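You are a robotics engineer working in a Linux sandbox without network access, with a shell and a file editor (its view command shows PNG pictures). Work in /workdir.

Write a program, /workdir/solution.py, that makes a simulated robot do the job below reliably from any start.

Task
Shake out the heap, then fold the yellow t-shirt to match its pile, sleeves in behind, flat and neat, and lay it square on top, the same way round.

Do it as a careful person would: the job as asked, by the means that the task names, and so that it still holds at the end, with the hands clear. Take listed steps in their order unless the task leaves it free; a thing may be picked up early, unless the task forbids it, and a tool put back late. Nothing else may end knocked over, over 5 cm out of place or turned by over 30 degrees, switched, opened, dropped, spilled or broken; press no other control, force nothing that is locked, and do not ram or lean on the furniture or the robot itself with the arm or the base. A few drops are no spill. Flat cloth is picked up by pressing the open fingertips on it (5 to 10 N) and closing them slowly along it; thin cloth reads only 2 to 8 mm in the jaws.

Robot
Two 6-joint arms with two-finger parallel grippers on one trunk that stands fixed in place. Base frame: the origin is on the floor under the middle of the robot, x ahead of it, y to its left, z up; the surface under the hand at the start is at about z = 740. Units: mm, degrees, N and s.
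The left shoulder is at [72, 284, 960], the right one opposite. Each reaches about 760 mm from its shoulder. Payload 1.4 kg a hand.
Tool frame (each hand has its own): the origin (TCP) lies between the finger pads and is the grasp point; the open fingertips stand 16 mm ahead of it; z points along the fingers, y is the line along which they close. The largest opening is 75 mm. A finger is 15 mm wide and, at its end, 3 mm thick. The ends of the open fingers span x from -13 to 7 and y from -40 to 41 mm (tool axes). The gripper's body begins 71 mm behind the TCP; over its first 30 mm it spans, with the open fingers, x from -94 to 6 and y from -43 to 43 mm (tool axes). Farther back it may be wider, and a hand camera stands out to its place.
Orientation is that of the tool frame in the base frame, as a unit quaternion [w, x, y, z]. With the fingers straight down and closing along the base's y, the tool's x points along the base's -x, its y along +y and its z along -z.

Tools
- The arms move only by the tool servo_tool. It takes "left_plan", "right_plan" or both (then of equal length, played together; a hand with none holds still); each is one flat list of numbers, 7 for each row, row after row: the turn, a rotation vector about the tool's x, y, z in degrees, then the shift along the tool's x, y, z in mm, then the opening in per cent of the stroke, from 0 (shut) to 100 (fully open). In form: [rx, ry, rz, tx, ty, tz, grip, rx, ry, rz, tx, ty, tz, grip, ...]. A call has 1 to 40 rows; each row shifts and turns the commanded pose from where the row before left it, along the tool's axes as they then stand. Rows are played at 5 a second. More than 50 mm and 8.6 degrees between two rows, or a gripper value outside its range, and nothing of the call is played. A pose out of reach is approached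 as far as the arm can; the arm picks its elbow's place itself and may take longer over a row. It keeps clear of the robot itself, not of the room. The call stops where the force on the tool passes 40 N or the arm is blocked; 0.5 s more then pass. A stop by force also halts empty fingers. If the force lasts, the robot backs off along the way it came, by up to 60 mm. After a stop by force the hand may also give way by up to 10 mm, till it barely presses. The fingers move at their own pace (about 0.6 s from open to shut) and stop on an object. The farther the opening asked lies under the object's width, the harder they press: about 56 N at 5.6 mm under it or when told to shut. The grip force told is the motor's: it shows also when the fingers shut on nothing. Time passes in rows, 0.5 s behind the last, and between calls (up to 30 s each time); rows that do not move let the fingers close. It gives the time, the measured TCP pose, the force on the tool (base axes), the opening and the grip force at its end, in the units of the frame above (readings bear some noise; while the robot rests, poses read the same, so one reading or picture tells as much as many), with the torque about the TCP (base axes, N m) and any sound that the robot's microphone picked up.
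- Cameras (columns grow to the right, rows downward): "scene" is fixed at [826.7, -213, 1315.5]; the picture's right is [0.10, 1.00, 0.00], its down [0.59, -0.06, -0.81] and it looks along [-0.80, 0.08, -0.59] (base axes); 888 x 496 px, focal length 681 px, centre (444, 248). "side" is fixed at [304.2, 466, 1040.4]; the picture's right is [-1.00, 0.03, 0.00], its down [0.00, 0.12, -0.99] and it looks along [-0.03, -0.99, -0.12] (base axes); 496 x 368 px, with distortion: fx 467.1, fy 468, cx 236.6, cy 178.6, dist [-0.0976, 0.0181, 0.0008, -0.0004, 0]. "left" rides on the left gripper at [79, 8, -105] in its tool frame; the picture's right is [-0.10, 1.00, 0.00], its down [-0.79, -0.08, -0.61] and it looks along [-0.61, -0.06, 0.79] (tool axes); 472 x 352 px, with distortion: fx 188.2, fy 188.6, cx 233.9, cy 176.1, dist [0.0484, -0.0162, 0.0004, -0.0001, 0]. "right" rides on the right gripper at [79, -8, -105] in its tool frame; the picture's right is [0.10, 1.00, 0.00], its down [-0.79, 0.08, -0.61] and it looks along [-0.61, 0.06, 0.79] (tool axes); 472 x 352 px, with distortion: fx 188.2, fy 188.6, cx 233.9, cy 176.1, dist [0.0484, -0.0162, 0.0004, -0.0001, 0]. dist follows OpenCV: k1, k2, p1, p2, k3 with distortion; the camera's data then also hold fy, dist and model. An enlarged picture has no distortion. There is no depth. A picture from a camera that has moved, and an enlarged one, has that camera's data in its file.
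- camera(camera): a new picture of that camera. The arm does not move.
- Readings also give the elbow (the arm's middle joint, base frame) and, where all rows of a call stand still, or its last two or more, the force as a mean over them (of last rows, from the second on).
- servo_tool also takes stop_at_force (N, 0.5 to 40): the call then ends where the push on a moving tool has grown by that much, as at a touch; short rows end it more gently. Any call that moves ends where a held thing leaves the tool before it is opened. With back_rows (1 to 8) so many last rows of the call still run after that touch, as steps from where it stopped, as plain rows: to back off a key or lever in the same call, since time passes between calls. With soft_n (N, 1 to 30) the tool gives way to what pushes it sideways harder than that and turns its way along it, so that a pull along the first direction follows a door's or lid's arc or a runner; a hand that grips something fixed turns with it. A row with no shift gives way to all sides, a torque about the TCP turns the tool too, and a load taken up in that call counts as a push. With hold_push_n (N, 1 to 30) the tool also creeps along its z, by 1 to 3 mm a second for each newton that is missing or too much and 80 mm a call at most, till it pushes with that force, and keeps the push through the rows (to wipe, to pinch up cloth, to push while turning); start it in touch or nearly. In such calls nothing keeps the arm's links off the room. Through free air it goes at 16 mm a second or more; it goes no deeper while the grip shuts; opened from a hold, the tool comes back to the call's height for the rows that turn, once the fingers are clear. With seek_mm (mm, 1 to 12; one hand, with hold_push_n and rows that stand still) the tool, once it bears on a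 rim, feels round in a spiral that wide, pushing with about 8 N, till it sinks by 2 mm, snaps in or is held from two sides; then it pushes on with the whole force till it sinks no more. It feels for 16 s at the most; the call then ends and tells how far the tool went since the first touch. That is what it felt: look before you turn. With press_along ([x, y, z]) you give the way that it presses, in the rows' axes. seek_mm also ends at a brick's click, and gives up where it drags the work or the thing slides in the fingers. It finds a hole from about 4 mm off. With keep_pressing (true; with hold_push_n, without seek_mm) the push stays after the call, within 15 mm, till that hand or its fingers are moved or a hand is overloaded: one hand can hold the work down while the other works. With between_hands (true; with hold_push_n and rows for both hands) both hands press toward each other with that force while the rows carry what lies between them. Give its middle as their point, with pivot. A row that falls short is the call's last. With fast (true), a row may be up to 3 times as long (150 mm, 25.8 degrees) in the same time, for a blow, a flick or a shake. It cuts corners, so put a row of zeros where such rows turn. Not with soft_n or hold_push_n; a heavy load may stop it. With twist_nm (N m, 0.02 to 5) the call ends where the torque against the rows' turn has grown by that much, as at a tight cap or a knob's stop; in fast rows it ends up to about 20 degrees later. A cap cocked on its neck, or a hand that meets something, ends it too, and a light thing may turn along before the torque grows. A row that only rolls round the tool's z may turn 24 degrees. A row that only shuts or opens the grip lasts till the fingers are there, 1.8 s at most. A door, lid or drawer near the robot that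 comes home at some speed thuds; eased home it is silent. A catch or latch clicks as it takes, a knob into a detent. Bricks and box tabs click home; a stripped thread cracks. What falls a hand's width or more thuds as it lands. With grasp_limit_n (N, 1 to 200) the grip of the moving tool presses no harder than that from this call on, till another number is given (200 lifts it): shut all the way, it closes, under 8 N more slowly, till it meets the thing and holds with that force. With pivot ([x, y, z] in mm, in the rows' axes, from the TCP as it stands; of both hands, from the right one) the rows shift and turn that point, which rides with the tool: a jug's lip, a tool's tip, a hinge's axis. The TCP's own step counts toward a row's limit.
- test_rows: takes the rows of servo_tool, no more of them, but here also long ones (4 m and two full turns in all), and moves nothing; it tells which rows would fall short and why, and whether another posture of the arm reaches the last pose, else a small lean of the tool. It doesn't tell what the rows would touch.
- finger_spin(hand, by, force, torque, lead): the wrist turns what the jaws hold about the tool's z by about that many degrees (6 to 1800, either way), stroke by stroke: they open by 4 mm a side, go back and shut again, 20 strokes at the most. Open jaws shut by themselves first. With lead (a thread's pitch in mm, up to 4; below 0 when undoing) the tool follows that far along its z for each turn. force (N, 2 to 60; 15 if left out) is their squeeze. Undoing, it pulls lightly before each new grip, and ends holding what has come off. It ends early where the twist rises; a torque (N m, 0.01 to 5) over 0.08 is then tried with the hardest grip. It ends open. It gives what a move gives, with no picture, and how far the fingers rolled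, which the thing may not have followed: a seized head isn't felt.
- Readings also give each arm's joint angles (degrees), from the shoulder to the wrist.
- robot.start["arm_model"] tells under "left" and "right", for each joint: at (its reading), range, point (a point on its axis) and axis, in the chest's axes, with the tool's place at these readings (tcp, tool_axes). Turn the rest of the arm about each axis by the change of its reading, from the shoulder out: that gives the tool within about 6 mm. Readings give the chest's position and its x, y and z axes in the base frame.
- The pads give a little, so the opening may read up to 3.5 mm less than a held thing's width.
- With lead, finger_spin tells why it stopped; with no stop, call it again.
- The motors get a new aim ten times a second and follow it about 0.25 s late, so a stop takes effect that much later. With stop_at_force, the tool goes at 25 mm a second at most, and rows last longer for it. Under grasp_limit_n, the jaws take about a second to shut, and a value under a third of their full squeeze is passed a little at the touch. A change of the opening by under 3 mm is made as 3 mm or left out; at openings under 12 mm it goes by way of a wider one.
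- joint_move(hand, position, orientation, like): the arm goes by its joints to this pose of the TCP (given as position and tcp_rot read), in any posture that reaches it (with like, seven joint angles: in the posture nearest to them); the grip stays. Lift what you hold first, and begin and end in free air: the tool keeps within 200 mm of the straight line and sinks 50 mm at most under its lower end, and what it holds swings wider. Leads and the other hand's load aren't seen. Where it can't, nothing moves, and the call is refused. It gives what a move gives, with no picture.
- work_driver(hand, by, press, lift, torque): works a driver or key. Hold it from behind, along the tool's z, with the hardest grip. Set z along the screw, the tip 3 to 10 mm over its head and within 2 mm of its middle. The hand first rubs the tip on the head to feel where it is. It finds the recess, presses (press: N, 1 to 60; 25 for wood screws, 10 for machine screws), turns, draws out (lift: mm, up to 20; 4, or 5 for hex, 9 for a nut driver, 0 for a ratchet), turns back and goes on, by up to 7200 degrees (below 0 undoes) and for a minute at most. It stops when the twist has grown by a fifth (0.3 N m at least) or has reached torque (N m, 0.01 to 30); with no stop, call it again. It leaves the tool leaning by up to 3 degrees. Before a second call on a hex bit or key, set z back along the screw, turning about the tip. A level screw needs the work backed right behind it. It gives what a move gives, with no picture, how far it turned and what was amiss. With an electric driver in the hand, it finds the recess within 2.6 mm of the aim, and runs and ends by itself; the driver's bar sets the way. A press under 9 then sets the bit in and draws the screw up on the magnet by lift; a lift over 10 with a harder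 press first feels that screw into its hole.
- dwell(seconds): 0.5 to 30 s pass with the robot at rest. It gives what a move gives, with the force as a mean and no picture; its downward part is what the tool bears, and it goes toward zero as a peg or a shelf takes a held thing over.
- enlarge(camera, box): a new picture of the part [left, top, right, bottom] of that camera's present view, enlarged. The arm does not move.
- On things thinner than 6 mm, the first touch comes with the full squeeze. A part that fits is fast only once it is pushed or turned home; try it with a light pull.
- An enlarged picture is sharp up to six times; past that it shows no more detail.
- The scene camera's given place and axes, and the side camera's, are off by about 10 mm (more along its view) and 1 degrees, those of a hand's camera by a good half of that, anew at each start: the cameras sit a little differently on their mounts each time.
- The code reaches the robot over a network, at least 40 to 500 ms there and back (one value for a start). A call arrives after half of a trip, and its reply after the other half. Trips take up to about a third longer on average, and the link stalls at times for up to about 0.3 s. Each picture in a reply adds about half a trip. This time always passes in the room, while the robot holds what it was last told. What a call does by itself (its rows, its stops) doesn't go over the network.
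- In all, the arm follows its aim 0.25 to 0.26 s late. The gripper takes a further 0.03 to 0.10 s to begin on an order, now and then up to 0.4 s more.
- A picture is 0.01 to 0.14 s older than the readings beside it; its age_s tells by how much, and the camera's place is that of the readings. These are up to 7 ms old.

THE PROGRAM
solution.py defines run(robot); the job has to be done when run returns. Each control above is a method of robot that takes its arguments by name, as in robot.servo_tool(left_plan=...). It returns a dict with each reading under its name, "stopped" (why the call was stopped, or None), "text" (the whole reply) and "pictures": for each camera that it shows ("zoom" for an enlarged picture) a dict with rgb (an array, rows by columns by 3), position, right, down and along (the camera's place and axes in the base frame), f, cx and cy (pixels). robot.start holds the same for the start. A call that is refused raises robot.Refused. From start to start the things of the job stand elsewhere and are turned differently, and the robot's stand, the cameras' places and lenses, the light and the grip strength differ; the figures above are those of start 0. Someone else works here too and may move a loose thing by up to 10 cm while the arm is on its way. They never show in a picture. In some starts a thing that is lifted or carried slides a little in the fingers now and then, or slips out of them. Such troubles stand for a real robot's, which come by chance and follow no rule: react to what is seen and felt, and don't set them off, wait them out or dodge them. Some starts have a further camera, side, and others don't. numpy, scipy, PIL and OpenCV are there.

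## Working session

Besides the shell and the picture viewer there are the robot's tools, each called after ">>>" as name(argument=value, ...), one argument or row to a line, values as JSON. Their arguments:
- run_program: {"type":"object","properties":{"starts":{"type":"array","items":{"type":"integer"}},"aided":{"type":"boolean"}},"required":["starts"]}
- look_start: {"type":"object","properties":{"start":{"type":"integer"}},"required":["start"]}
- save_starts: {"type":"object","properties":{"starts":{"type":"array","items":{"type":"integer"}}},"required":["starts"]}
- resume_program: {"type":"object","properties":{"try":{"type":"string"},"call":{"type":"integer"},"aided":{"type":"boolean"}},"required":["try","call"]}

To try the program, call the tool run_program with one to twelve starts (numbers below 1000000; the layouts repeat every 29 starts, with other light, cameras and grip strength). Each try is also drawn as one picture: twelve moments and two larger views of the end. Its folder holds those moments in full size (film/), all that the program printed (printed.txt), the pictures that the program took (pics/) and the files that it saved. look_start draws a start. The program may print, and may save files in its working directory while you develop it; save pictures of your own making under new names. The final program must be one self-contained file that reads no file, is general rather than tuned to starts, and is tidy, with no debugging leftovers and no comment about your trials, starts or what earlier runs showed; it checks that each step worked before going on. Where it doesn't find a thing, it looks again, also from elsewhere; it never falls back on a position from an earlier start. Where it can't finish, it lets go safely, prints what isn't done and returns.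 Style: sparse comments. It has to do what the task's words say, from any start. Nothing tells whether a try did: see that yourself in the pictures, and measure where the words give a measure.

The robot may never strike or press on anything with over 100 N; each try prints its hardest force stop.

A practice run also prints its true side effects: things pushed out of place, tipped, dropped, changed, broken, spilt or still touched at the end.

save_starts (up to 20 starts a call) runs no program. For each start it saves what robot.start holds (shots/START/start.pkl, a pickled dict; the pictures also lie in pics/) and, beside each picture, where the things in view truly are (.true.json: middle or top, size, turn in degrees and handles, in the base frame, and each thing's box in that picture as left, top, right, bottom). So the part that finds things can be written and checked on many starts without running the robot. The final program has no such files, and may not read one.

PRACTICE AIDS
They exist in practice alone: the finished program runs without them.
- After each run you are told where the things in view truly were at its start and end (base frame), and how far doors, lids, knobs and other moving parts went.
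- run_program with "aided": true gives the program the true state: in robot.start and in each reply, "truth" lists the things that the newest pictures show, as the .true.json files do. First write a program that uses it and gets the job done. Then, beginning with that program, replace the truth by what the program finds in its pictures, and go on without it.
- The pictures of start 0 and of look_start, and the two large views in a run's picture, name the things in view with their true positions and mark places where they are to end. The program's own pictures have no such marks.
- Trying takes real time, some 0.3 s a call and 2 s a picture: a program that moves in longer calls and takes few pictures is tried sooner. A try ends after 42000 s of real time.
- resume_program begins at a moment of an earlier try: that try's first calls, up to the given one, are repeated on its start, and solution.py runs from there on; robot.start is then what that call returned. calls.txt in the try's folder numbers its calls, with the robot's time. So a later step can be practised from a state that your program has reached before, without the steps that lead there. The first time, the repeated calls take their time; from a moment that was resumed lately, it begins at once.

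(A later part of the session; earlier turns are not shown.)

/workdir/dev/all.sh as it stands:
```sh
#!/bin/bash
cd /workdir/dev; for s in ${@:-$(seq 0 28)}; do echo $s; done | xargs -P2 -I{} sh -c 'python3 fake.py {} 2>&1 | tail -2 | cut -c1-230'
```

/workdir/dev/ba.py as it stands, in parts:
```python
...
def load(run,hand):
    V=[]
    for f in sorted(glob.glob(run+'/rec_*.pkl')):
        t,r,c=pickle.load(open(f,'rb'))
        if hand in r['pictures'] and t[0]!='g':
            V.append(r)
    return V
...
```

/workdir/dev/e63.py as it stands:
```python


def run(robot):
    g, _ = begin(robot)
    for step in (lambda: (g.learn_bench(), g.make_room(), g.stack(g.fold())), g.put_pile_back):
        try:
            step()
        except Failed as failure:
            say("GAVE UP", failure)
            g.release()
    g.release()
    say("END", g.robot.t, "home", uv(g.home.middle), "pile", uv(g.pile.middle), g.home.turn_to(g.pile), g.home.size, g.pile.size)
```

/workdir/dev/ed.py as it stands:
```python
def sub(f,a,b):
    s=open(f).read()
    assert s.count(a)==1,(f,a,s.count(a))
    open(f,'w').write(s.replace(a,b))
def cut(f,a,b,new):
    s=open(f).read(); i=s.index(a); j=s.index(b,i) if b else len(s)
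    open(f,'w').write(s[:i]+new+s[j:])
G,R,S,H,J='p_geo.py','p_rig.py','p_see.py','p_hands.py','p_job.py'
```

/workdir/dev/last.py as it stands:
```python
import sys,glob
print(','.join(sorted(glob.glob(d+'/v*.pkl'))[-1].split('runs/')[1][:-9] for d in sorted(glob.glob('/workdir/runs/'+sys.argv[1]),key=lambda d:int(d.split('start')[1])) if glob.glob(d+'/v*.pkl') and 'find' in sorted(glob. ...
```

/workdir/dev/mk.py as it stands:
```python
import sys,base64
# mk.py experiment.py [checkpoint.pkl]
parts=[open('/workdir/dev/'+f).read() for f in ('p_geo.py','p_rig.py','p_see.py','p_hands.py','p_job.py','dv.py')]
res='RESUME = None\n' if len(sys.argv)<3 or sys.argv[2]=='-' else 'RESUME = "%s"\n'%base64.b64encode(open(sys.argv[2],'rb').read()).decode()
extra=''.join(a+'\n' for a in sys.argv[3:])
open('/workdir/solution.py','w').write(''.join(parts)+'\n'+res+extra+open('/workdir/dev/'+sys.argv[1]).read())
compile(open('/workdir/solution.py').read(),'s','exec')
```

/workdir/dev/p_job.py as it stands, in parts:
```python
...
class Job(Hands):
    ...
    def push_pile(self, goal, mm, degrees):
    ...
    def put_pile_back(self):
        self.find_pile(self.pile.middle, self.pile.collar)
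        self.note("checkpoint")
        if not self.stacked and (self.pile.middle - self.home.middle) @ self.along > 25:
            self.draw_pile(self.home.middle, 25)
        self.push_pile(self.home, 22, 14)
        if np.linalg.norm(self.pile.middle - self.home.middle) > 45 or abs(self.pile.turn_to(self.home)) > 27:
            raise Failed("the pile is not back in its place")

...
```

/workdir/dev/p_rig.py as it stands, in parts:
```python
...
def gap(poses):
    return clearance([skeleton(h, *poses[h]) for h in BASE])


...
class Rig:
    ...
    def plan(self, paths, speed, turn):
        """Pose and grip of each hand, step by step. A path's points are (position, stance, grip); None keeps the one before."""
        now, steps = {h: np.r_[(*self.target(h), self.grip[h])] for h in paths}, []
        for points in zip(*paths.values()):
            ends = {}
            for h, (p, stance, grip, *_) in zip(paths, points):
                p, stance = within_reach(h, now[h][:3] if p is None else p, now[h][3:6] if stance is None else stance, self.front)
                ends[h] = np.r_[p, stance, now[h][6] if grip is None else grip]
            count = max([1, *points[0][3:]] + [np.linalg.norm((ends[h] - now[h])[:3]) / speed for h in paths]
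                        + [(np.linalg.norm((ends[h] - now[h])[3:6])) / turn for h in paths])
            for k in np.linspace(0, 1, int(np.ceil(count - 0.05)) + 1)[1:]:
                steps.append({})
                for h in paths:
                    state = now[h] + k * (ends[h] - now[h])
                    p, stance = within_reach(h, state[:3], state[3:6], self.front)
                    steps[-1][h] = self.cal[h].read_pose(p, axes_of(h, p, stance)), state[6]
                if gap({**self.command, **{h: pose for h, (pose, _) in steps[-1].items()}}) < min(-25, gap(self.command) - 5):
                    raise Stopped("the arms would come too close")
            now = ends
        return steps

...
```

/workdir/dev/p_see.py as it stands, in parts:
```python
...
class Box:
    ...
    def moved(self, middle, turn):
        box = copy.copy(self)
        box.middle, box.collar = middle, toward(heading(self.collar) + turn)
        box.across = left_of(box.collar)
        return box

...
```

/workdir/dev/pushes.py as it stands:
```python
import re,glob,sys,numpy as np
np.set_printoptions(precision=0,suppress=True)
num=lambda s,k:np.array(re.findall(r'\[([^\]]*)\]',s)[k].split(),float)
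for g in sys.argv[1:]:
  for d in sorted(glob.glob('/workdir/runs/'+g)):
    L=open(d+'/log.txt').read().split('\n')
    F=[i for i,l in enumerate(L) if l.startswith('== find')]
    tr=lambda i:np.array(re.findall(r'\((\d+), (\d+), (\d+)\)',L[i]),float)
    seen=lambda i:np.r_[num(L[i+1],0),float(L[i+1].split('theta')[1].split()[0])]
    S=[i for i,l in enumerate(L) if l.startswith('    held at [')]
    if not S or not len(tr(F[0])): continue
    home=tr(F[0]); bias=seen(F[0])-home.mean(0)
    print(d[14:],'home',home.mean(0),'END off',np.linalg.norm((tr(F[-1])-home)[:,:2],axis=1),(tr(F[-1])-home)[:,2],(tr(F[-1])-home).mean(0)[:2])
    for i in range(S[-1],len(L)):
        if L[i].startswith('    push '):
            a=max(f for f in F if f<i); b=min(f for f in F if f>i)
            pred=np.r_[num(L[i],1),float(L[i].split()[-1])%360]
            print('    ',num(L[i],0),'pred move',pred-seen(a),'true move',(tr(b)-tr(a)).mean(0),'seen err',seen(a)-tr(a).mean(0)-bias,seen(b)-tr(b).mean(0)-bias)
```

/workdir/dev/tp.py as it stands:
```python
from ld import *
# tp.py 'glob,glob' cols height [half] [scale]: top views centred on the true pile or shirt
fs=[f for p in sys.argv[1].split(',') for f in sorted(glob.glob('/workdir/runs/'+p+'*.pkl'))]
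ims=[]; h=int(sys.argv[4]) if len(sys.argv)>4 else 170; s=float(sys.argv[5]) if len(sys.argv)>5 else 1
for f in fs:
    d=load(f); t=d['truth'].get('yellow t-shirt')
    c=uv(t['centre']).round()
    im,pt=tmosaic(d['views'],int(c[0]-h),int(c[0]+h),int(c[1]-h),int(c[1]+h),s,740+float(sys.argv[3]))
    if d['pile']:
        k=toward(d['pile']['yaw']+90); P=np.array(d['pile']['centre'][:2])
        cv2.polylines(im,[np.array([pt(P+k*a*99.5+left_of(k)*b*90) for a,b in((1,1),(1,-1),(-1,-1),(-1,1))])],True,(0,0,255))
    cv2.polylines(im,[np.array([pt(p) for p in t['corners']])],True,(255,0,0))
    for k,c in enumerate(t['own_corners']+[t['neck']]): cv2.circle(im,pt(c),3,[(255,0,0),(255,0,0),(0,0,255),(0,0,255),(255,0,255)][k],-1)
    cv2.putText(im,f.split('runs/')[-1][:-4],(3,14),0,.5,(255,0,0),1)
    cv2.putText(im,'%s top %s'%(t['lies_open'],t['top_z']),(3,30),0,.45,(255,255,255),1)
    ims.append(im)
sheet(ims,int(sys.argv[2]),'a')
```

```bash
cd /workdir/dev; python3 - <<'E'
from ed import *
sub(J,"""        self.push_pile(self.home, 22, 14)""","""        self.push_pile(self.home.moved(self.home.middle + 12 * self.into, 0), 22, 14)""")
sub(R,"min(-25, gap(self.command) - 5)","min(-12, gap(self.command) - 5)")
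E
python3 mk.py e63.py && time ./all.sh; grep -l CLOSE /tmp/fake*/log.txt
```

```text
start 1 ['END 310.99999999999983 home [483. 621.] pile [471. 619.] -1.1591339111328125 [177. 195.] [149. 177.]'] pushes 4 slides 1
start 0 ['END 352.39999999999975 home [473. 641.] pile [461. 638.] -1.4687995910644531 [180. 197.] [151. 178.]'] pushes 4 slides 1
start 2 ['END 311.99999999999994 home [377. 623.] pile [370. 630.] -7.834587097167969 [173. 196.] [151. 178.]'] pushes 4 slides 1
start 3 ['END 303.79999999999984 home [510. 548.] pile [497. 557.] -1.4282379150390625 [178. 197.] [151. 178.]'] pushes 3 slides 1
start 4 ['END 318.7999999999999 home [481. 590.] pile [475. 603.] -0.5396652221679403 [169. 205.] [151. 178.]'] pushes 4 slides 1
start 5 ['END 325.19999999999993 home [456. 605.] pile [445. 609.] -3.1627159118652344 [176. 197.] [152. 178.]'] pushes 4 slides 2
start 6 ['END 334.3999999999999 home [414. 669.] pile [404. 675.] -1.2188739776611328 [176. 195.] [150. 178.]'] pushes 3 slides 1
start 7 ['END 337.5999999999998 home [476. 634.] pile [465. 636.] -4.184914588928223 [180. 193.] [149. 180.]'] pushes 3 slides 1
start 8 ['END 311.5999999999998 home [510. 532.] pile [500. 539.] -2.4712829589844034 [176. 199.] [152. 178.]'] pushes 4 slides 1
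start 9 ['END 339.3999999999998 home [475. 639.] pile [468. 645.] -0.9896545410156534 [178. 193.] [151. 179.]'] pushes 3 slides 1
start 10 ['END 346.9999999999999 home [395. 594.] pile [397. 607.] -2.3819122314453125 [171. 199.] [150. 179.]'] pushes 4 slides 1
start 11 ['END 340.19999999999976 home [474. 602.] pile [473. 605.] -2.5637741088867188 [181. 197.] [151. 179.]'] pushes 3 slides 1
start 12 ['END 299.9999999999999 home [455. 511.] pile [448. 523.] 0.15248489379882812 [174. 195.] [151. 178.]'] pushes 3 slides 1
start 13 ['END 301.79999999999984 home [446. 634.] pile [446. 639.] 3.8478012084960938 [176. 195.] [152. 178.]'] pushes 3 slides 1
start 15 ['END 341.3999999999998 home [474. 602.] pile [473. 605.] -2.5637741088867188 [181. 197.] [151. 179.]'] pushes 3 slides 1
start 14 ['END 340.9999999999998 home [474. 602.] pile [473. 605.] -2.5637741088867188 [181. 197.] [151. 179.]'] pushes 3 slides 1
start 17 ['END 304.39999999999986 home [474. 602.] pile [473. 605.] -2.5637741088867188 [181. 197.] [151. 179.]'] pushes 3 slides 1
start 16 ['END 348.7999999999997 home [474. 602.] pile [464. 607.] 0.8069267272949219 [181. 197.] [151. 178.]'] pushes 4 slides 1
start 18 ['END 340.9999999999998 home [474. 602.] pile [473. 605.] -2.5637741088867188 [181. 197.] [151. 179.]'] pushes 3 slides 1
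start 19 ['END 352.6 home [378. 697.] pile [367. 712.] 0.22490692138671875 [169. 203.] [153. 178.]'] pushes 3 slides 2
start 20 ['END 304.39999999999986 home [474. 602.] pile [473. 605.] -2.5637741088867188 [181. 197.] [151. 179.]'] pushes 3 slides 1
start 21 ['END 347.1999999999998 home [339. 661.] pile [333. 665.] 1.7899093627929688 [171. 198.] [151. 180.]'] pushes 4 slides 1
start 22 ['END 340.9999999999998 home [474. 602.] pile [473. 605.] -2.5637741088867188 [181. 197.] [151. 179.]'] pushes 3 slides 1
start 23 ['END 341.19999999999976 home [474. 602.] pile [473. 605.] -2.5637741088867188 [181. 197.] [151. 179.]'] pushes 3 slides 1
start 24 ['END 304.39999999999986 home [474. 602.] pile [473. 605.] -2.5637741088867188 [181. 197.] [151. 179.]'] pushes 3 slides 1
start 25 ['END 340.39999999999975 home [474. 602.] pile [473. 605.] -2.5637741088867188 [181. 197.] [151. 179.]'] pushes 3 slides 1
start 26 ['END 348.7999999999997 home [474. 602.] pile [464. 607.] 0.8069267272949219 [181. 197.] [151. 178.]'] pushes 4 slides 1
start 27 ['END 348.7999999999998 home [446. 577.] pile [443. 583.] -2.842170943040401e-14 [171. 200.] [151. 179.]'] pushes 4 slides 1
start 28 ['END 309.1999999999997 home [487. 515.] pile [483. 523.] -0.8110847473144531 [175. 195.] [151. 177.]'] pushes 4 slides 1
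real	2m48.722s
user	5m4.279s
sys	0m18.950s
```

>>> run_program(
  starts=[29,31,32,35,37,38,39,42,44,45,48,50],
  aided=true,
)

```text
start 29: the program ran to its end; ended at 502 s after 334 calls; force stops 0; side effects: none; picture: runs/067_start29/film.png
truly, at the start (base frame, mm): yellow t-shirt middle [401.0, -243.0, 773.0], its own corners (two of the hem, then the upper outer ends) [[326.0, -189.0, 750.0], [365.0, -263.0, 741.0], [410.0, -346.0, 745.0], [432.0, -153.0, 741.0]], the middle of its top edge [488.0, -274.0, 745.0], 21% lying open; steel pot middle [198.0, -467.0, 768.0], turned 135.0 degrees; brass sieve middle [136.0, -508.0, 764.0], turned 135.0 degrees; splash ring middle [98.0, -567.0, 747.0], turned 135.0 degrees; wooden caddy middle [251.0, -675.0, 756.0], turned -135.0 degrees; washer lid middle [19.0, -589.0, 750.0], turned 135.0 degrees
truly, at the end (base frame, mm): yellow t-shirt middle [792.0, -106.0, 793.0], its own corners (two of the hem, then the upper outer ends) [[862.0, -155.0, 786.0], [821.0, -169.0, 791.0], [807.0, -122.0, 785.0], [797.0, -62.0, 786.0]], the middle of its top edge [837.0, -180.0, 788.0], 30% lying open; steel pot middle [198.0, -467.0, 768.0], turned 135.0 degrees; door middle [475.0, 546.0, 999.0], turned to 0.0 degrees (shut 0.0, open 100.0); brass sieve middle [136.0, -508.0, 764.0], turned 135.0 degrees; splash ring middle [98.0, -567.0, 747.0], turned 135.0 degrees; door lever middle [679.0, 342.0, 1021.0], turned to -0.0 degrees (shut 0.0, open 40.0); wooden caddy middle [251.0, -675.0, 756.0], turned -135.0 degrees; washer lid middle [19.0, -589.0, 750.0], turned 135.0 degrees
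truly, parts that move: door turns from 0 (shut) to 100 (open) degrees: 0 at the start, 0 to 0 on the way, 0 at the end; door lever turns from 0 (shut) to 40 (open) degrees: -0 at the start, -0 to -0 on the way, -0 at the end

start 31: the program ran to its end; ended at 444 s after 325 calls; force stops 0; side effects: none; picture: runs/067_start31/film.png
truly, at the start (base frame, mm): yellow t-shirt middle [398.0, -315.0, 773.0], its own corners (two of the hem, then the upper outer ends) [[473.0, -370.0, 750.0], [434.0, -296.0, 741.0], [389.0, -213.0, 745.0], [367.0, -406.0, 741.0]], the middle of its top edge [311.0, -285.0, 745.0], 21% lying open; steel pot middle [198.0, -537.0, 768.0], turned 135.0 degrees; brass sieve middle [136.0, -578.0, 764.0], turned 135.0 degrees; splash ring middle [98.0, -638.0, 747.0], turned 135.0 degrees
truly, at the end (base frame, mm): yellow t-shirt middle [703.0, -156.0, 795.0], its own corners (two of the hem, then the upper outer ends) [[776.0, -194.0, 786.0], [731.0, -214.0, 797.0], [732.0, -178.0, 810.0], [686.0, -131.0, 786.0]], the middle of its top edge [759.0, -232.0, 800.0], 27% lying open; door middle [475.0, 475.0, 999.0], turned to 0.0 degrees (shut 0.0, open 100.0); steel pot middle [198.0, -537.0, 768.0], turned 135.0 degrees; brass sieve middle [136.0, -578.0, 764.0], turned 135.0 degrees; door lever middle [679.0, 271.0, 1021.0], turned to -0.0 degrees (shut 0.0, open 40.0); splash ring middle [98.0, -638.0, 747.0], turned 135.0 degrees; wooden caddy middle [251.0, -746.0, 756.0], turned -135.0 degrees
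truly, parts that move: door turns from 0 (shut) to 100 (open) degrees: 0 at the start, 0 to 0 on the way, 0 at the end; door lever turns from 0 (shut) to 40 (open) degrees: -0 at the start, -0 to -0 on the way, -0 at the end

start 32: the program ran to its end; ended at 425 s after 279 calls; force stops 0; side effects: none; picture: runs/067_start32/film.png
truly, at the start (base frame, mm): yellow t-shirt middle [398.0, -245.0, 773.0], its own corners (two of the hem, then the upper outer ends) [[473.0, -299.0, 750.0], [434.0, -225.0, 741.0], [389.0, -142.0, 745.0], [367.0, -335.0, 741.0]], the middle of its top edge [311.0, -214.0, 745.0], 21% lying open; steel pot middle [198.0, -467.0, 768.0], turned 135.0 degrees; brass sieve middle [136.0, -508.0, 764.0], turned 135.0 degrees; splash ring middle [98.0, -567.0, 747.0], turned 135.0 degrees; wooden caddy middle [251.0, -675.0, 756.0], turned -135.0 degrees; washer lid middle [19.0, -589.0, 750.0], turned 135.0 degrees
truly, at the end (base frame, mm): yellow t-shirt middle [733.0, -25.0, 794.0], its own corners (two of the hem, then the upper outer ends) [[811.0, -44.0, 794.0], [777.0, -75.0, 792.0], [725.0, -44.0, 786.0], [715.0, -27.0, 786.0]], the middle of its top edge [802.0, -85.0, 788.0], 30% lying open; steel pot middle [198.0, -467.0, 768.0], turned 135.0 degrees; brass sieve middle [136.0, -508.0, 764.0], turned 135.0 degrees; door middle [475.0, 546.0, 999.0], turned to 0.0 degrees (shut 0.0, open 100.0); splash ring middle [98.0, -567.0, 747.0], turned 135.0 degrees; wooden caddy middle [251.0, -675.0, 756.0], turned -135.0 degrees; washer lid middle [19.0, -589.0, 750.0], turned 135.0 degrees
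truly, parts that move: door turns from 0 (shut) to 100 (open) degrees: 0 at the start, 0 to 0 on the way, 0 at the end; door lever turns from 0 (shut) to 40 (open) degrees: -0 at the start, -0 to -0 on the way, -0 at the end

start 35: the program ran to its end; ended at 473 s after 329 calls; force stops 0; side effects: none; picture: runs/067_start35/film.png
truly, at the start (base frame, mm): yellow t-shirt middle [436.0, -279.0, 773.0], its own corners (two of the hem, then the upper outer ends) [[361.0, -224.0, 750.0], [400.0, -298.0, 741.0], [445.0, -381.0, 745.0], [468.0, -188.0, 741.0]], the middle of its top edge [524.0, -309.0, 745.0], 21% lying open; steel pot middle [233.0, -502.0, 768.0], turned 135.0 degrees; door middle [511.0, 511.0, 999.0], turned to 0.0 degrees (shut 0.0, open 100.0); brass sieve middle [171.0, -543.0, 764.0], turned 135.0 degrees; splash ring middle [133.0, -602.0, 747.0], turned 135.0 degrees; door lever middle [715.0, 306.0, 1021.0], turned to -0.0 degrees (shut 0.0, open 40.0); washer lid middle [54.0, -624.0, 750.0], turned 135.0 degrees
truly, at the end (base frame, mm): yellow t-shirt middle [771.0, -161.0, 794.0], its own corners (two of the hem, then the upper outer ends) [[856.0, -215.0, 786.0], [788.0, -228.0, 794.0], [789.0, -184.0, 791.0], [797.0, -149.0, 800.0]], the middle of its top edge [845.0, -213.0, 799.0], 30% lying open; steel pot middle [233.0, -502.0, 768.0], turned 135.0 degrees; door middle [511.0, 511.0, 999.0], turned to 0.0 degrees (shut 0.0, open 100.0); brass sieve middle [171.0, -543.0, 764.0], turned 135.0 degrees; splash ring middle [133.0, -602.0, 747.0], turned 135.0 degrees; wooden caddy middle [286.0, -711.0, 756.0], turned -135.0 degrees; door lever middle [715.0, 306.0, 1021.0], turned to -0.0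 degrees (shut 0.0, open 40.0); washer lid middle [54.0, -624.0, 750.0], turned 135.0 degrees
truly, parts that move: door turns from 0 (shut) to 100 (open) degrees: 0 at the start, 0 to 0 on the way, 0 at the end; door lever turns from 0 (shut) to 40 (open) degrees: -0 at the start, -0 to -0 on the way, -0 at the end

start 37: the program ran to its end; ended at 381 s after 279 calls; force stops 0; side effects: none; picture: runs/067_start37/film.png
truly, at the start (base frame, mm): yellow t-shirt middle [434.0, -209.0, 773.0], its own corners (two of the hem, then the upper outer ends) [[509.0, -264.0, 750.0], [469.0, -190.0, 741.0], [424.0, -107.0, 745.0], [402.0, -300.0, 741.0]], the middle of its top edge [346.0, -178.0, 745.0], 21% lying open; steel pot middle [233.0, -431.0, 768.0], turned 135.0 degrees; brass sieve middle [171.0, -472.0, 764.0], turned 135.0 degrees; splash ring middle [133.0, -532.0, 747.0], turned 135.0 degrees; washer lid middle [54.0, -554.0, 750.0], turned 135.0 degrees; wooden caddy middle [286.0, -640.0, 756.0], turned -135.0 degrees
truly, at the end (base frame, mm): yellow t-shirt middle [734.0, 11.0, 793.0], its own corners (two of the hem, then the upper outer ends) [[799.0, 15.0, 789.0], [805.0, -27.0, 789.0], [762.0, 1.0, 798.0], [733.0, 0.0, 785.0]], the middle of its top edge [819.0, -11.0, 787.0], 29% lying open; steel pot middle [233.0, -431.0, 768.0], turned 135.0 degrees; brass sieve middle [171.0, -472.0, 764.0], turned 135.0 degrees; splash ring middle [133.0, -532.0, 747.0], turned 135.0 degrees; wooden caddy middle [286.0, -640.0, 756.0], turned -135.0 degrees; door middle [511.0, 581.0, 999.0], turned to 0.0 degrees (shut 0.0, open 100.0); washer lid middle [54.0, -554.0, 750.0], turned 135.0 degrees; door lever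 middle [715.0, 377.0, 1021.0], turned to -0.0 degrees (shut 0.0, open 40.0)
truly, parts that move: door turns from 0 (shut) to 100 (open) degrees: 0 at the start, 0 to 0 on the way, 0 at the end; door lever turns from 0 (shut) to 40 (open) degrees: -0 at the start, -0 to -0 on the way, -0 at the end

start 38: the program ran to its end; ended at 406 s after 316 calls; force stops 0; side effects: none; picture: runs/067_start38/film.png
truly, at the start (base frame, mm): yellow t-shirt middle [401.0, -243.0, 773.0], its own corners (two of the hem, then the upper outer ends) [[326.0, -189.0, 750.0], [365.0, -263.0, 741.0], [410.0, -346.0, 745.0], [432.0, -153.0, 741.0]], the middle of its top edge [488.0, -274.0, 745.0], 21% lying open; steel pot middle [198.0, -467.0, 768.0], turned 135.0 degrees; brass sieve middle [136.0, -508.0, 764.0], turned 135.0 degrees; splash ring middle [98.0, -567.0, 747.0], turned 135.0 degrees; washer lid middle [19.0, -589.0, 750.0], turned 135.0 degrees; wooden caddy middle [251.0, -675.0, 756.0], turned -135.0 degrees
truly, at the end (base frame, mm): yellow t-shirt middle [792.0, -96.0, 794.0], its own corners (two of the hem, then the upper outer ends) [[839.0, -160.0, 786.0], [781.0, -153.0, 788.0], [737.0, -84.0, 792.0], [778.0, -62.0, 785.0]], the middle of its top edge [805.0, -196.0, 792.0], 30% lying open; steel pot middle [198.0, -467.0, 768.0], turned 135.0 degrees; brass sieve middle [136.0, -508.0, 764.0], turned 135.0 degrees; door middle [475.0, 546.0, 999.0], turned to 0.0 degrees (shut 0.0, open 100.0); splash ring middle [98.0, -567.0, 747.0], turned 135.0 degrees; wooden caddy middle [251.0, -675.0, 756.0], turned -135.0 degrees; washer lid middle [19.0, -589.0, 750.0], turned 135.0 degrees
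truly, parts that move: door turns from 0 (shut) to 100 (open) degrees: 0 at the start, 0 to 0 on the way, 0 at the end; door lever turns from 0 (shut) to 40 (open) degrees: -0 at the start, -0 to -0 on the way, -0 at the end

start 39: the program ran to its end; ended at 517 s after 333 calls; force stops 0; side effects: none; picture: runs/067_start39/film.png
truly, at the start (base frame, mm): yellow t-shirt middle [401.0, -314.0, 773.0], its own corners (two of the hem, then the upper outer ends) [[326.0, -260.0, 750.0], [365.0, -333.0, 741.0], [410.0, -416.0, 745.0], [432.0, -223.0, 741.0]], the middle of its top edge [488.0, -345.0, 745.0], 21% lying open; steel pot middle [198.0, -537.0, 768.0], turned 135.0 degrees; brass sieve middle [136.0, -578.0, 764.0], turned 135.0 degrees; splash ring middle [98.0, -638.0, 747.0], turned 135.0 degrees
truly, at the end (base frame, mm): yellow t-shirt middle [703.0, -121.0, 794.0], its own corners (two of the hem, then the upper outer ends) [[769.0, -148.0, 786.0], [730.0, -163.0, 786.0], [737.0, -96.0, 801.0], [665.0, -123.0, 785.0]], the middle of its top edge [780.0, -181.0, 785.0], 28% lying open; door middle [475.0, 475.0, 999.0], turned to 0.0 degrees (shut 0.0, open 100.0); steel pot middle [198.0, -537.0, 768.0], turned 135.0 degrees; brass sieve middle [136.0, -578.0, 764.0], turned 135.0 degrees; door lever middle [679.0, 271.0, 1021.0], turned to -0.0 degrees (shut 0.0, open 40.0); splash ring middle [98.0, -638.0, 747.0], turned 135.0 degrees; wooden caddy middle [251.0, -746.0, 756.0], turned -135.0 degrees; washer lid middle [19.0, -660.0, 750.0], turned 135.0 degrees
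truly, parts that move: door turns from 0 (shut) to 100 (open) degrees: 0 at the start, 0 to 0 on the way, 0 at the end; door lever turns from 0 (shut) to 40 (open) degrees: -0 at the start, -0 to -0 on the way, -0 at the end

start 42: the program ran to its end; ended at 400 s after 302 calls; force stops 0; side effects: none; picture: runs/067_start42/film.png
truly, at the start (base frame, mm): yellow t-shirt middle [398.0, -245.0, 773.0], its own corners (two of the hem, then the upper outer ends) [[473.0, -299.0, 750.0], [434.0, -225.0, 741.0], [389.0, -142.0, 745.0], [367.0, -335.0, 741.0]], the middle of its top edge [311.0, -214.0, 745.0], 21% lying open; steel pot middle [198.0, -467.0, 768.0], turned 135.0 degrees; brass sieve middle [136.0, -508.0, 764.0], turned 135.0 degrees; splash ring middle [98.0, -567.0, 747.0], turned 135.0 degrees; wooden caddy middle [251.0, -675.0, 756.0], turned -135.0 degrees; washer lid middle [19.0, -589.0, 750.0], turned 135.0 degrees
truly, at the end (base frame, mm): yellow t-shirt middle [764.0, -127.0, 793.0], its own corners (two of the hem, then the upper outer ends) [[869.0, -152.0, 796.0], [811.0, -194.0, 795.0], [784.0, -106.0, 790.0], [751.0, -138.0, 785.0]], the middle of its top edge [819.0, -183.0, 792.0], 30% lying open; steel pot middle [198.0, -467.0, 768.0], turned 135.0 degrees; door middle [475.0, 546.0, 999.0], turned to 0.0 degrees (shut 0.0, open 100.0); brass sieve middle [136.0, -508.0, 764.0], turned 135.0 degrees; splash ring middle [98.0, -567.0, 747.0], turned 135.0 degrees; door lever middle [679.0, 342.0, 1021.0], turned to -0.0 degrees (shut 0.0, open 40.0); wooden caddy middle [251.0, -675.0, 756.0], turned -135.0 degrees; washer lid middle [19.0, -589.0, 750.0], turned 135.0 degrees
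truly, parts that move: door turns from 0 (shut) to 100 (open) degrees: 0 at the start, 0 to 0 on the way, 0 at the end; door lever turns from 0 (shut) to 40 (open) degrees: -0 at the start, -0 to -0 on the way, -0 at the end

start 44: the program ran to its end; ended at 497 s after 354 calls; force stops 0; side effects: none; picture: runs/067_start44/film.png
truly, at the start (base frame, mm): yellow t-shirt middle [401.0, -243.0, 773.0], its own corners (two of the hem, then the upper outer ends) [[326.0, -189.0, 750.0], [365.0, -263.0, 741.0], [410.0, -346.0, 745.0], [432.0, -153.0, 741.0]], the middle of its top edge [488.0, -274.0, 745.0], 21% lying open; steel pot middle [198.0, -467.0, 768.0], turned 135.0 degrees; brass sieve middle [136.0, -508.0, 764.0], turned 135.0 degrees; splash ring middle [98.0, -567.0, 747.0], turned 135.0 degrees; washer lid middle [19.0, -589.0, 750.0], turned 135.0 degrees; wooden caddy middle [251.0, -675.0, 756.0], turned -135.0 degrees
truly, at the end (base frame, mm): yellow t-shirt middle [715.0, -132.0, 796.0], its own corners (two of the hem, then the upper outer ends) [[762.0, -134.0, 789.0], [769.0, -165.0, 788.0], [754.0, -125.0, 795.0], [673.0, -138.0, 792.0]], the middle of its top edge [807.0, -167.0, 785.0], 26% lying open; steel pot middle [198.0, -467.0, 768.0], turned 135.0 degrees; door middle [475.0, 546.0, 999.0], turned to 0.0 degrees (shut 0.0, open 100.0); brass sieve middle [136.0, -508.0, 764.0], turned 135.0 degrees; splash ring middle [98.0, -567.0, 747.0], turned 135.0 degrees; wooden caddy middle [251.0, -675.0, 756.0], turned -135.0 degrees; door lever middle [679.0, 342.0, 1021.0], turned to -0.0 degrees (shut 0.0, open 40.0); washer lid middle [19.0, -589.0, 750.0], turned 135.0 degrees
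truly, parts that move: door turns from 0 (shut) to 100 (open) degrees: 0 at the start, 0 to 0 on the way, 0 at the end; door lever turns from 0 (shut) to 40 (open) degrees: -0 at the start, -0 to -0 on the way, -0 at the end

start 45: the program ran to its end; ended at 983 s after 747 calls; force stops 0; side effects: none; picture: runs/067_start45/film.png
truly, at the start (base frame, mm): yellow t-shirt middle [436.0, -279.0, 773.0], its own corners (two of the hem, then the upper outer ends) [[361.0, -224.0, 750.0], [400.0, -298.0, 741.0], [445.0, -381.0, 745.0], [468.0, -188.0, 741.0]], the middle of its top edge [524.0, -309.0, 745.0], 21% lying open; steel pot middle [233.0, -502.0, 768.0], turned 135.0 degrees; brass sieve middle [171.0, -543.0, 764.0], turned 135.0 degrees; splash ring middle [133.0, -602.0, 747.0], turned 135.0 degrees; washer lid middle [54.0, -624.0, 750.0], turned 135.0 degrees
truly, at the end (base frame, mm): yellow t-shirt middle [802.0, -196.0, 793.0], its own corners (two of the hem, then the upper outer ends) [[868.0, -222.0, 786.0], [811.0, -231.0, 786.0], [819.0, -201.0, 802.0], [816.0, -234.0, 810.0]], the middle of its top edge [853.0, -277.0, 789.0], 29% lying open; steel pot middle [233.0, -502.0, 768.0], turned 135.0 degrees; door middle [511.0, 511.0, 999.0], turned to 0.0 degrees (shut 0.0, open 100.0); brass sieve middle [171.0, -543.0, 764.0], turned 135.0 degrees; splash ring middle [133.0, -602.0, 747.0], turned 135.0 degrees; washer lid middle [54.0, -624.0, 750.0], turned 135.0 degrees; wooden caddy middle [286.0, -711.0, 756.0], turned -135.0 degrees
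truly, parts that move: door turns from 0 (shut) to 100 (open) degrees: 0 at the start, 0 to 0 on the way, 0 at the end; door lever turns from 0 (shut) to 40 (open) degrees: -0 at the start, -0 to -0 on the way, -0 at the end

start 48: the program ran to its end; ended at 476 s after 361 calls; force stops 0; side effects: none; picture: runs/067_start48/film.png
truly, at the start (base frame, mm): yellow t-shirt middle [365.0, -349.0, 773.0], its own corners (two of the hem, then the upper outer ends) [[290.0, -295.0, 750.0], [330.0, -369.0, 741.0], [375.0, -452.0, 745.0], [397.0, -259.0, 741.0]], the middle of its top edge [453.0, -380.0, 745.0], 21% lying open; steel pot middle [163.0, -573.0, 768.0], turned 135.0 degrees; door lever middle [644.0, 236.0, 1021.0], turned to -0.0 degrees (shut 0.0, open 40.0)
truly, at the end (base frame, mm): yellow t-shirt middle [791.0, -206.0, 794.0], its own corners (two of the hem, then the upper outer ends) [[876.0, -220.0, 788.0], [814.0, -255.0, 786.0], [833.0, -182.0, 793.0], [765.0, -229.0, 792.0]], the middle of its top edge [850.0, -271.0, 789.0], 27% lying open; door middle [440.0, 440.0, 999.0], turned to 0.0 degrees (shut 0.0, open 100.0); steel pot middle [163.0, -573.0, 768.0], turned 135.0 degrees; door lever middle [644.0, 236.0, 1021.0], turned to -0.0 degrees (shut 0.0, open 40.0)
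truly, parts that move: door lever turns from 0 (shut) to 40 (open) degrees: -0 at the start, -0 to -0 on the way, -0 at the end; door turns from 0 (shut) to 100 (open) degrees: 0 at the start, 0 to 0 on the way, 0 at the end

start 50: the program ran to its end; ended at 558 s after 396 calls; force stops 0; side effects: tee pile was pushed out of place; picture: runs/067_start50/film.png
truly, at the start (base frame, mm): yellow t-shirt middle [365.0, -349.0, 773.0], its own corners (two of the hem, then the upper outer ends) [[290.0, -295.0, 750.0], [330.0, -369.0, 741.0], [375.0, -452.0, 745.0], [397.0, -259.0, 741.0]], the middle of its top edge [453.0, -380.0, 745.0], 21% lying open; steel pot middle [163.0, -573.0, 768.0], turned 135.0 degrees
truly, at the end (base frame, mm): yellow t-shirt middle [769.0, -154.0, 795.0], its own corners (two of the hem, then the upper outer ends) [[834.0, -177.0, 789.0], [791.0, -205.0, 786.0], [816.0, -132.0, 807.0], [755.0, -167.0, 786.0]], the middle of its top edge [814.0, -224.0, 789.0], 27% lying open; door middle [440.0, 440.0, 999.0], turned to 0.0 degrees (shut 0.0, open 100.0); steel pot middle [163.0, -573.0, 768.0], turned 135.0 degrees; door lever middle [644.0, 236.0, 1021.0], turned to -0.0 degrees (shut 0.0, open 40.0)
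truly, parts that move: door turns from 0 (shut) to 100 (open) degrees: 0 at the start, 0 to 0 on the way, 0 at the end; door lever turns from 0 (shut) to 40 (open) degrees: -0 at the start, -0 to -0 on the way, -0 at the end
```

```bash
cd /workdir/dev; python3 pushes.py '067_start*' | cut -c1-200; grep -E "FAILED|GAVE|!!|CLOSE" ../runs/067_*/log.txt | cut -c1-200; for d in ../runs/067_*; do echo $d $(grep -c " fit " $d/log.txt); done; python3 tp.py $(python3 last.py '067_*') 4 55 150 0.8
```

```text
067_start29 home [474. 638.  92.] END off [12.  9.] [9. 6.] [10.  2.]
     [  1.  -9. 150.] pred move [ 45. 143. -13.] true move [ 73. 111. -35.] seen err [ -7. -12.   3.] [ 3. 13.  3.]
     [ 1. 45. 30.] pred move [16. 26. 13.] true move [30. 43. 17.] seen err [ 3. 13.  3.] [ 8. 21.  3.]
     [  1. -54.  75.] pred move [ 61.  40. -40.] true move [ 67.  32. -50.] seen err [ 8. 21.  3.] [16. 12.  4.]
067_start31 home [378. 618.  96.] END off [9. 7.] [5. 3.] [8. 0.]
     [  1. -54. 135.] pred move [ 87.  92. -70.] true move [ 22.  44. -31.] seen err [ 4. -2.  1.] [4. 6. 3.]
     [  1. -54.  75.] pred move [ 62.  40. -39.] true move [ 58.  31. -44.] seen err [0. 4. 3.] [4. 5. 4.]
     [  0. -36.  30.] pred move [ -4.  30. -10.] true move [-4. 30. -5.] seen err [4. 5. 4.] [10.  4.  5.]
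067_start32 home [511. 543.  88.] END off [ 9. 12.] [-8. -9.] [-10.  -2.]
     [  1. -36. 225.] pred move [188.  87. -78.] true move [184.  74. -82.] seen err [ 2.  6. -2.] [ 4. -0.  4.]
067_start35 home [418. 664. 106.] END off [10.  9.] [-10. -12.] [8. 4.]
     [  1.  -9. 120.] pred move [ 36. 114. -10.] true move [ 44. 112. -22.] seen err [-8. -6.  2.] [-1.  4.  3.]
     [  1. -54.  90.] pred move [ 77.  40. -47.] true move [ 80.  42. -53.] seen err [-1.  4.  3.] [ 8. -4.  5.]
067_start37 home [512. 527.  80.] END off [ 5. 14.] [-18.  -5.] [-2. -5.]
     [  1. -54.  75.] pred move [ 56.  48. -39.] true move [ 45.  29. -30.] seen err [-4. 11.  3.] [12. 23. -4.]
     [  1. -27. 165.] pred move [161.  13. -43.] true move [170.  25. -58.] seen err [12. 23. -4.] [18. -8.  6.]
067_start38 home [480. 635. 120.] END off [13. 15.] [4. 3.] [  4. -14.]
     [  1.  -9. 120.] pred move [ 60. 104. -11.] true move [ 76.  76. -34.] seen err [ 3. 12.  2.] [12. 16. -2.]
     [ 1. 54. 60.] pred move [36. 47. 31.] true move [47. 53. 27.] seen err [12. 16. -2.] [ 8. 16.  2.]
     [  1. -54.  45.] pred move [ 34.  29. -23.] true move [ 40.  31. -25.] seen err [ 8. 16.  2.] [12. 18.  4.]
067_start39 home [398. 590.  82.] END off [6. 4.] [10.  7.] [2. 4.]
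     [  1. -54. 120.] pred move [ 96.  62. -63.] true move [ 94.  52. -70.] seen err [ 6. 10.  1.] [14.  0.  2.]
     [  0. -27.  30.] pred move [ 2. 30. -8.] true move [ 2. 29. -2.] seen err [14.  0.  2.] [14. -3.  0.]
067_start42 home [449. 630. 100.] END off [12. 11.] [-15. -15.] [ 6. 10.]
     [ 1. -9. 90.] pred move [25. 86. -8.] true move [ 33.  80. -20.] seen err [4. 2. 2.] [ 2. 10.  4.]
     [  1. -45. 120.] pred move [103.  55. -52.] true move [ 96.  39. -62.] seen err [ 2. 10.  4.] [ 8. -0.  4.]
     [  0. -27.  30.] pred move [ 5. 30. -7.] true move [ 6. 30. -2.] seen err [ 8. -0.  4.] [ 6. -1.  4.]
067_start44 home [434. 593.  57.] END off [ 7. 11.] [1. 1.] [-8.  5.]
     [  1. -54. 105.] pred move [ 91.  43. -55.] true move [ 80.  30. -58.] seen err [-6. -2.  9.] [-2. -1.  6.]
     [  0. -27. 120.] pred move [ 40. 112. -31.] true move [16. 72. -9.] seen err [-2. -1.  6.] [-2. -4.  8.]
     [  0. -45.  60.] pred move [ 28.  53. -26.] true move [ 8. 18. -7.] seen err [-2. -4.  8.] [-4. -2.  6.]
     [  0. -54.  30.] pred move [ 16.  25. -16.] true move [ 12.  16. -12.] seen err [-4. -2.  6.] [-6. -2.  5.]
067_start45 home [422. 692.  70.] END off [17. 21.] [27. 25.] [-4. 18.]
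     [  1. -54. 135.] pred move [104.  73. -70.] true move [100.  58. -78.] seen err [ 4.  4. -2.] [ 8. -3.  2.]
     [  0.  -9. 135.] pred move [  8. 135. -12.] true move [  0. 132.   7.] seen err [ 8. -3.  2.] [ 7. -2.  1.]
067_start48 home [380. 693.  74.] END off [34. 28.] [20. 18.] [30.  8.]
     [  1. -45.  90.] pred move [ 71.  52. -39.] true move [ 70.  29. -41.] seen err [-4. 10. -3.] [ 8. 18.  5.]
     [  1. -54.  30.] pred move [ 29.   7. -16.] true move [ 30.   8. -18.] seen err [ 8. 18.  5.] [9. 8. 5.]
     [  0. -36.  30.] pred move [  0.  30. -10.] true move [ 2. 32. -8.] seen err [9. 8. 5.] [10.  6.  4.]
     [ 0. -9. 90.] pred move [ 4. 90. -8.] true move [ 3. 89.  2.] seen err [10.  6.  4.] [10.  4.  6.]
067_start50 home [340. 656.  93.] END off [93. 84.] [-3.  0.] [88. -6.]
     [  1. -54.  90.] pred move [ 67.  56. -47.] true move [ 62.  34. -36.] seen err [-4.  6.  6.] [-2. 18.  7.]
     [  1. -54.  45.] pred move [ 42.  13. -24.] true move [ 37.  12. -24.] seen err [-2. 18.  7.] [5. 8. 8.]
     [  0. -54.  30.] pred move [  1.  30. -16.] true move [  4.  24. -12.] seen err [5. 8. 8.] [2. 4. 6.]
     [ 0.  0. 60.] pred move [ 1. 60.  0.] true move [ 2. 62.  6.] seen err [2. 4. 6.] [2. 4. 8.]
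../runs/067_start31/log.txt:   !! call 97 right hand out of reach, approached as far as the arm can: row 2 (row 2: the arm is stretched; short by 10.0 mm and 2.0 degrees)
../runs/067_start31/log.txt:CLOSE ['fold_in_half', 'pinch', 'close_on', 'go'] gap now -2.2343845519117593
../runs/067_start31/log.txt:    FAILED the arms would come too close
../runs/067_start31/log.txt:   !! call 295 servo_tool stopped: stopped in row 12 (right hand): the force on the tool changed by as much as was asked; the commanded pose now lies on the row's line, as 
../runs/067_start35/log.txt:CLOSE ['attempt', 'fold_in_half', 'turn_over_with_both', 'go'] gap now -0.3632862390063849
../runs/067_start35/log.txt:    FAILED the arms would come too close
../runs/067_start42/log.txt:   !! call 193 servo_tool stopped: stopped in row 19 (left hand): the held thing left the tool; the commanded pose is now the measured one
../runs/067_start42/log.txt:    FAILED stopped in row 19 (left hand): the held thing left the tool; the commanded pose is now the measured one
../runs/067_start44/log.txt:   !! call 327 servo_tool stopped: stopped in row 12 (right hand): the force on the tool changed by as much as was asked; the commanded pose now lies on the row's line, as 
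../runs/067_start44/log.txt:   !! call 336 servo_tool stopped: stopped in row 7 (right hand): the force on the tool changed by as much as was asked; the commanded pose now lies on the row's line, as f
../runs/067_start45/log.txt:CLOSE ['attempt', 'fold_in_half', 'turn_over_with_both', 'go'] gap now 1.2386074722334115
../runs/067_start45/log.txt:    FAILED the arms would come too close
../runs/067_start45/log.txt:CLOSE ['attempt', 'fold_in_half', 'turn_over_with_both', 'go'] gap now 0.027884184369895593
../runs/067_start45/log.txt:    FAILED the arms would come too close
../runs/067_start45/log.txt:CLOSE ['attempt', 'fold_in_half', 'turn_over_with_both', 'go'] gap now -4.338277133927278
../runs/067_start45/log.txt:    FAILED the arms would come too close
../runs/067_start45/log.txt:   !! call 445 left hand out of reach, approached as far as the arm can: row 15 (row 15: the arm would meet the other arm; short by 10.0 mm and 1.0 degrees)
../runs/067_start45/log.txt:   !! call 446 right hand out of reach, approached as far as the arm can: row 1 (row 1: the arm would meet the other arm; short by 16.0 mm and 0.0 degrees)
../runs/067_start45/log.txt:CLOSE ['shake_and_lay', 'lift', '<lambda>', 'room'] gap now 28.545165859127508
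../runs/067_start45/log.txt:CLOSE ['shake_and_lay', 'lift', '<lambda>', 'room'] gap now 28.545165859127508
../runs/067_start45/log.txt:CLOSE ['lay_again', 'shake_and_lay', 'lift', 'go'] gap now 28.545165859127508
../runs/067_start45/log.txt:    FAILED the arms would come too close
../runs/067_start45/log.txt:CLOSE ['release', '<lambda>', 'rise', 'go'] gap now 28.468704732435555
../runs/067_start45/log.txt:CLOSE ['shake_and_lay', 'lift', '<lambda>', 'room'] gap now 31.716451328622497
../runs/067_start45/log.txt:   !! call 469 right hand out of reach, approached as far as the arm can: row 4 (row 4: the arm would meet the other arm; short by 5.0 mm and 1.0 degrees)
../runs/067_start45/log.txt:   !! call 469 the left forearm leant on something, up to 7 N
../runs/067_start45/log.txt:   !! call 653 servo_tool stopped: stopped in row 10 (right hand): the force on the tool changed by as much as was asked; the commanded pose now lies on the row's line, as 
../runs/067_start45/log.txt:GAVE UP the pile is not back in its place
../runs/067_start50/log.txt:GAVE UP the pile is not back in its place
../runs/067_start29 3
../runs/067_start31 3
../runs/067_start32 3
../runs/067_start35 3
../runs/067_start37 3
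../runs/067_start38 3
../runs/067_start39 3
../runs/067_start42 3
../runs/067_start44 3
../runs/067_start45 14
../runs/067_start48 3
../runs/067_start50 5
```

View /workdir/v/a.jpg

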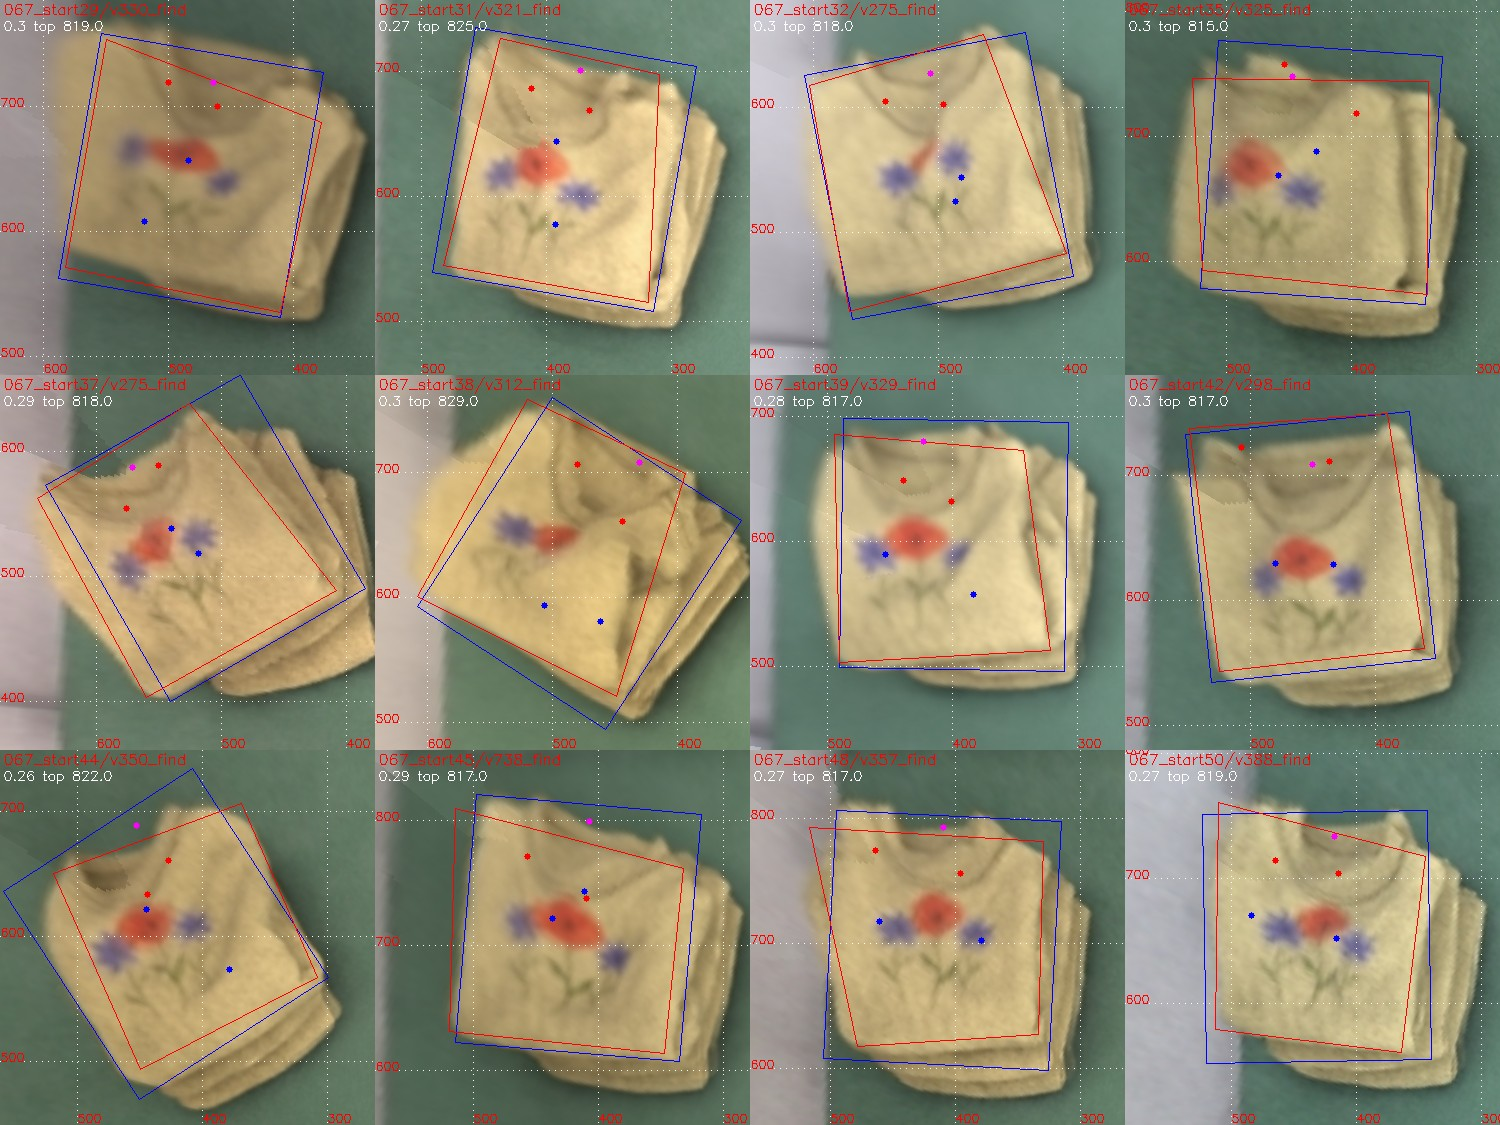

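```bash
cd /workdir/dev; cat last.py; cat tp.py; python3 - <<'E'
import pickle
d=pickle.load(open('/workdir/runs/067_start38/v312_find.pkl','rb'))
print(d['truth']['yellow t-shirt']); print(d['pile']); print(list(d['truth']))
E
```

```text
import sys,glob
print(','.join(sorted(glob.glob(d+'/v*.pkl'))[-1].split('runs/')[1][:-9] for d in sorted(glob.glob('/workdir/runs/'+sys.argv[1]),key=lambda d:int(d.split('start')[1])) if glob.glob(d+'/v*.pkl') and 'find' in sorted(glob.glob(d+'/v*.pkl'))[-1]))
from ld import *
# tp.py 'glob,glob' cols height [half] [scale]: top views centred on the true pile or shirt
fs=[f for p in sys.argv[1].split(',') for f in sorted(glob.glob('/workdir/runs/'+p+'*.pkl'))]
ims=[]; h=int(sys.argv[4]) if len(sys.argv)>4 else 170; s=float(sys.argv[5]) if len(sys.argv)>5 else 1
for f in fs:
    d=load(f); t=d['truth'].get('yellow t-shirt')
    c=uv(t['centre']).round()
    im,pt=tmosaic(d['views'],int(c[0]-h),int(c[0]+h),int(c[1]-h),int(c[1]+h),s,740+float(sys.argv[3]))
    if d['pile']:
        k=toward(d['pile']['yaw']+90); P=np.array(d['pile']['centre'][:2])
        cv2.polylines(im,[np.array([pt(P+k*a*99.5+left_of(k)*b*90) for a,b in((1,1),(1,-1),(-1,-1),(-1,1))])],True,(0,0,255))
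    cv2.polylines(im,[np.array([pt(p) for p in t['corners']])],True,(255,0,0))
    for k,c in enumerate(t['own_corners']+[t['neck']]): cv2.circle(im,pt(c),3,[(255,0,0),(255,0,0),(0,0,255),(0,0,255),(255,0,255)][k],-1)
    cv2.putText(im,f.split('runs/')[-1][:-4],(3,14),0,.5,(255,0,0),1)
    cv2.putText(im,'%s top %s'%(t['lies_open'],t['top_z']),(3,30),0,.45,(255,255,255),1)
    ims.append(im)
sheet(ims,int(sys.argv[2]),'a')
{'name': 'yellow t-shirt', 'centre': [792.0, -96.0, 794.0], 'corners': [[773.0, -216.0, 784.0], [904.0, -169.0, 784.0], [855.0, 5.0, 783.0], [686.0, -51.0, 782.0]], 'top_z': 829.0, 'own_corners': [[839.0, -160.0, 786.0], [781.0, -153.0, 788.0], [737.0, -84.0, 792.0], [778.0, -62.0, 785.0]], 'lies_open': 0.3, 'neck': [805.0, -196.0, 792.0]}
{'name': 'folded yellow t-shirt', 'centre': [782.0, -105.0, 770.0], 'size': [180.0, 199.0, 20.0], 'yaw': -168.0, 'tilt': 0, 'foot_top_z': [760.0, 781.0]}
['yellow t-shirt', 'steel pot', 'brass sieve', 'splash ring', 'washer lid', 'wooden caddy', 'door', 'door lever', 'folded yellow t-shirt']
```

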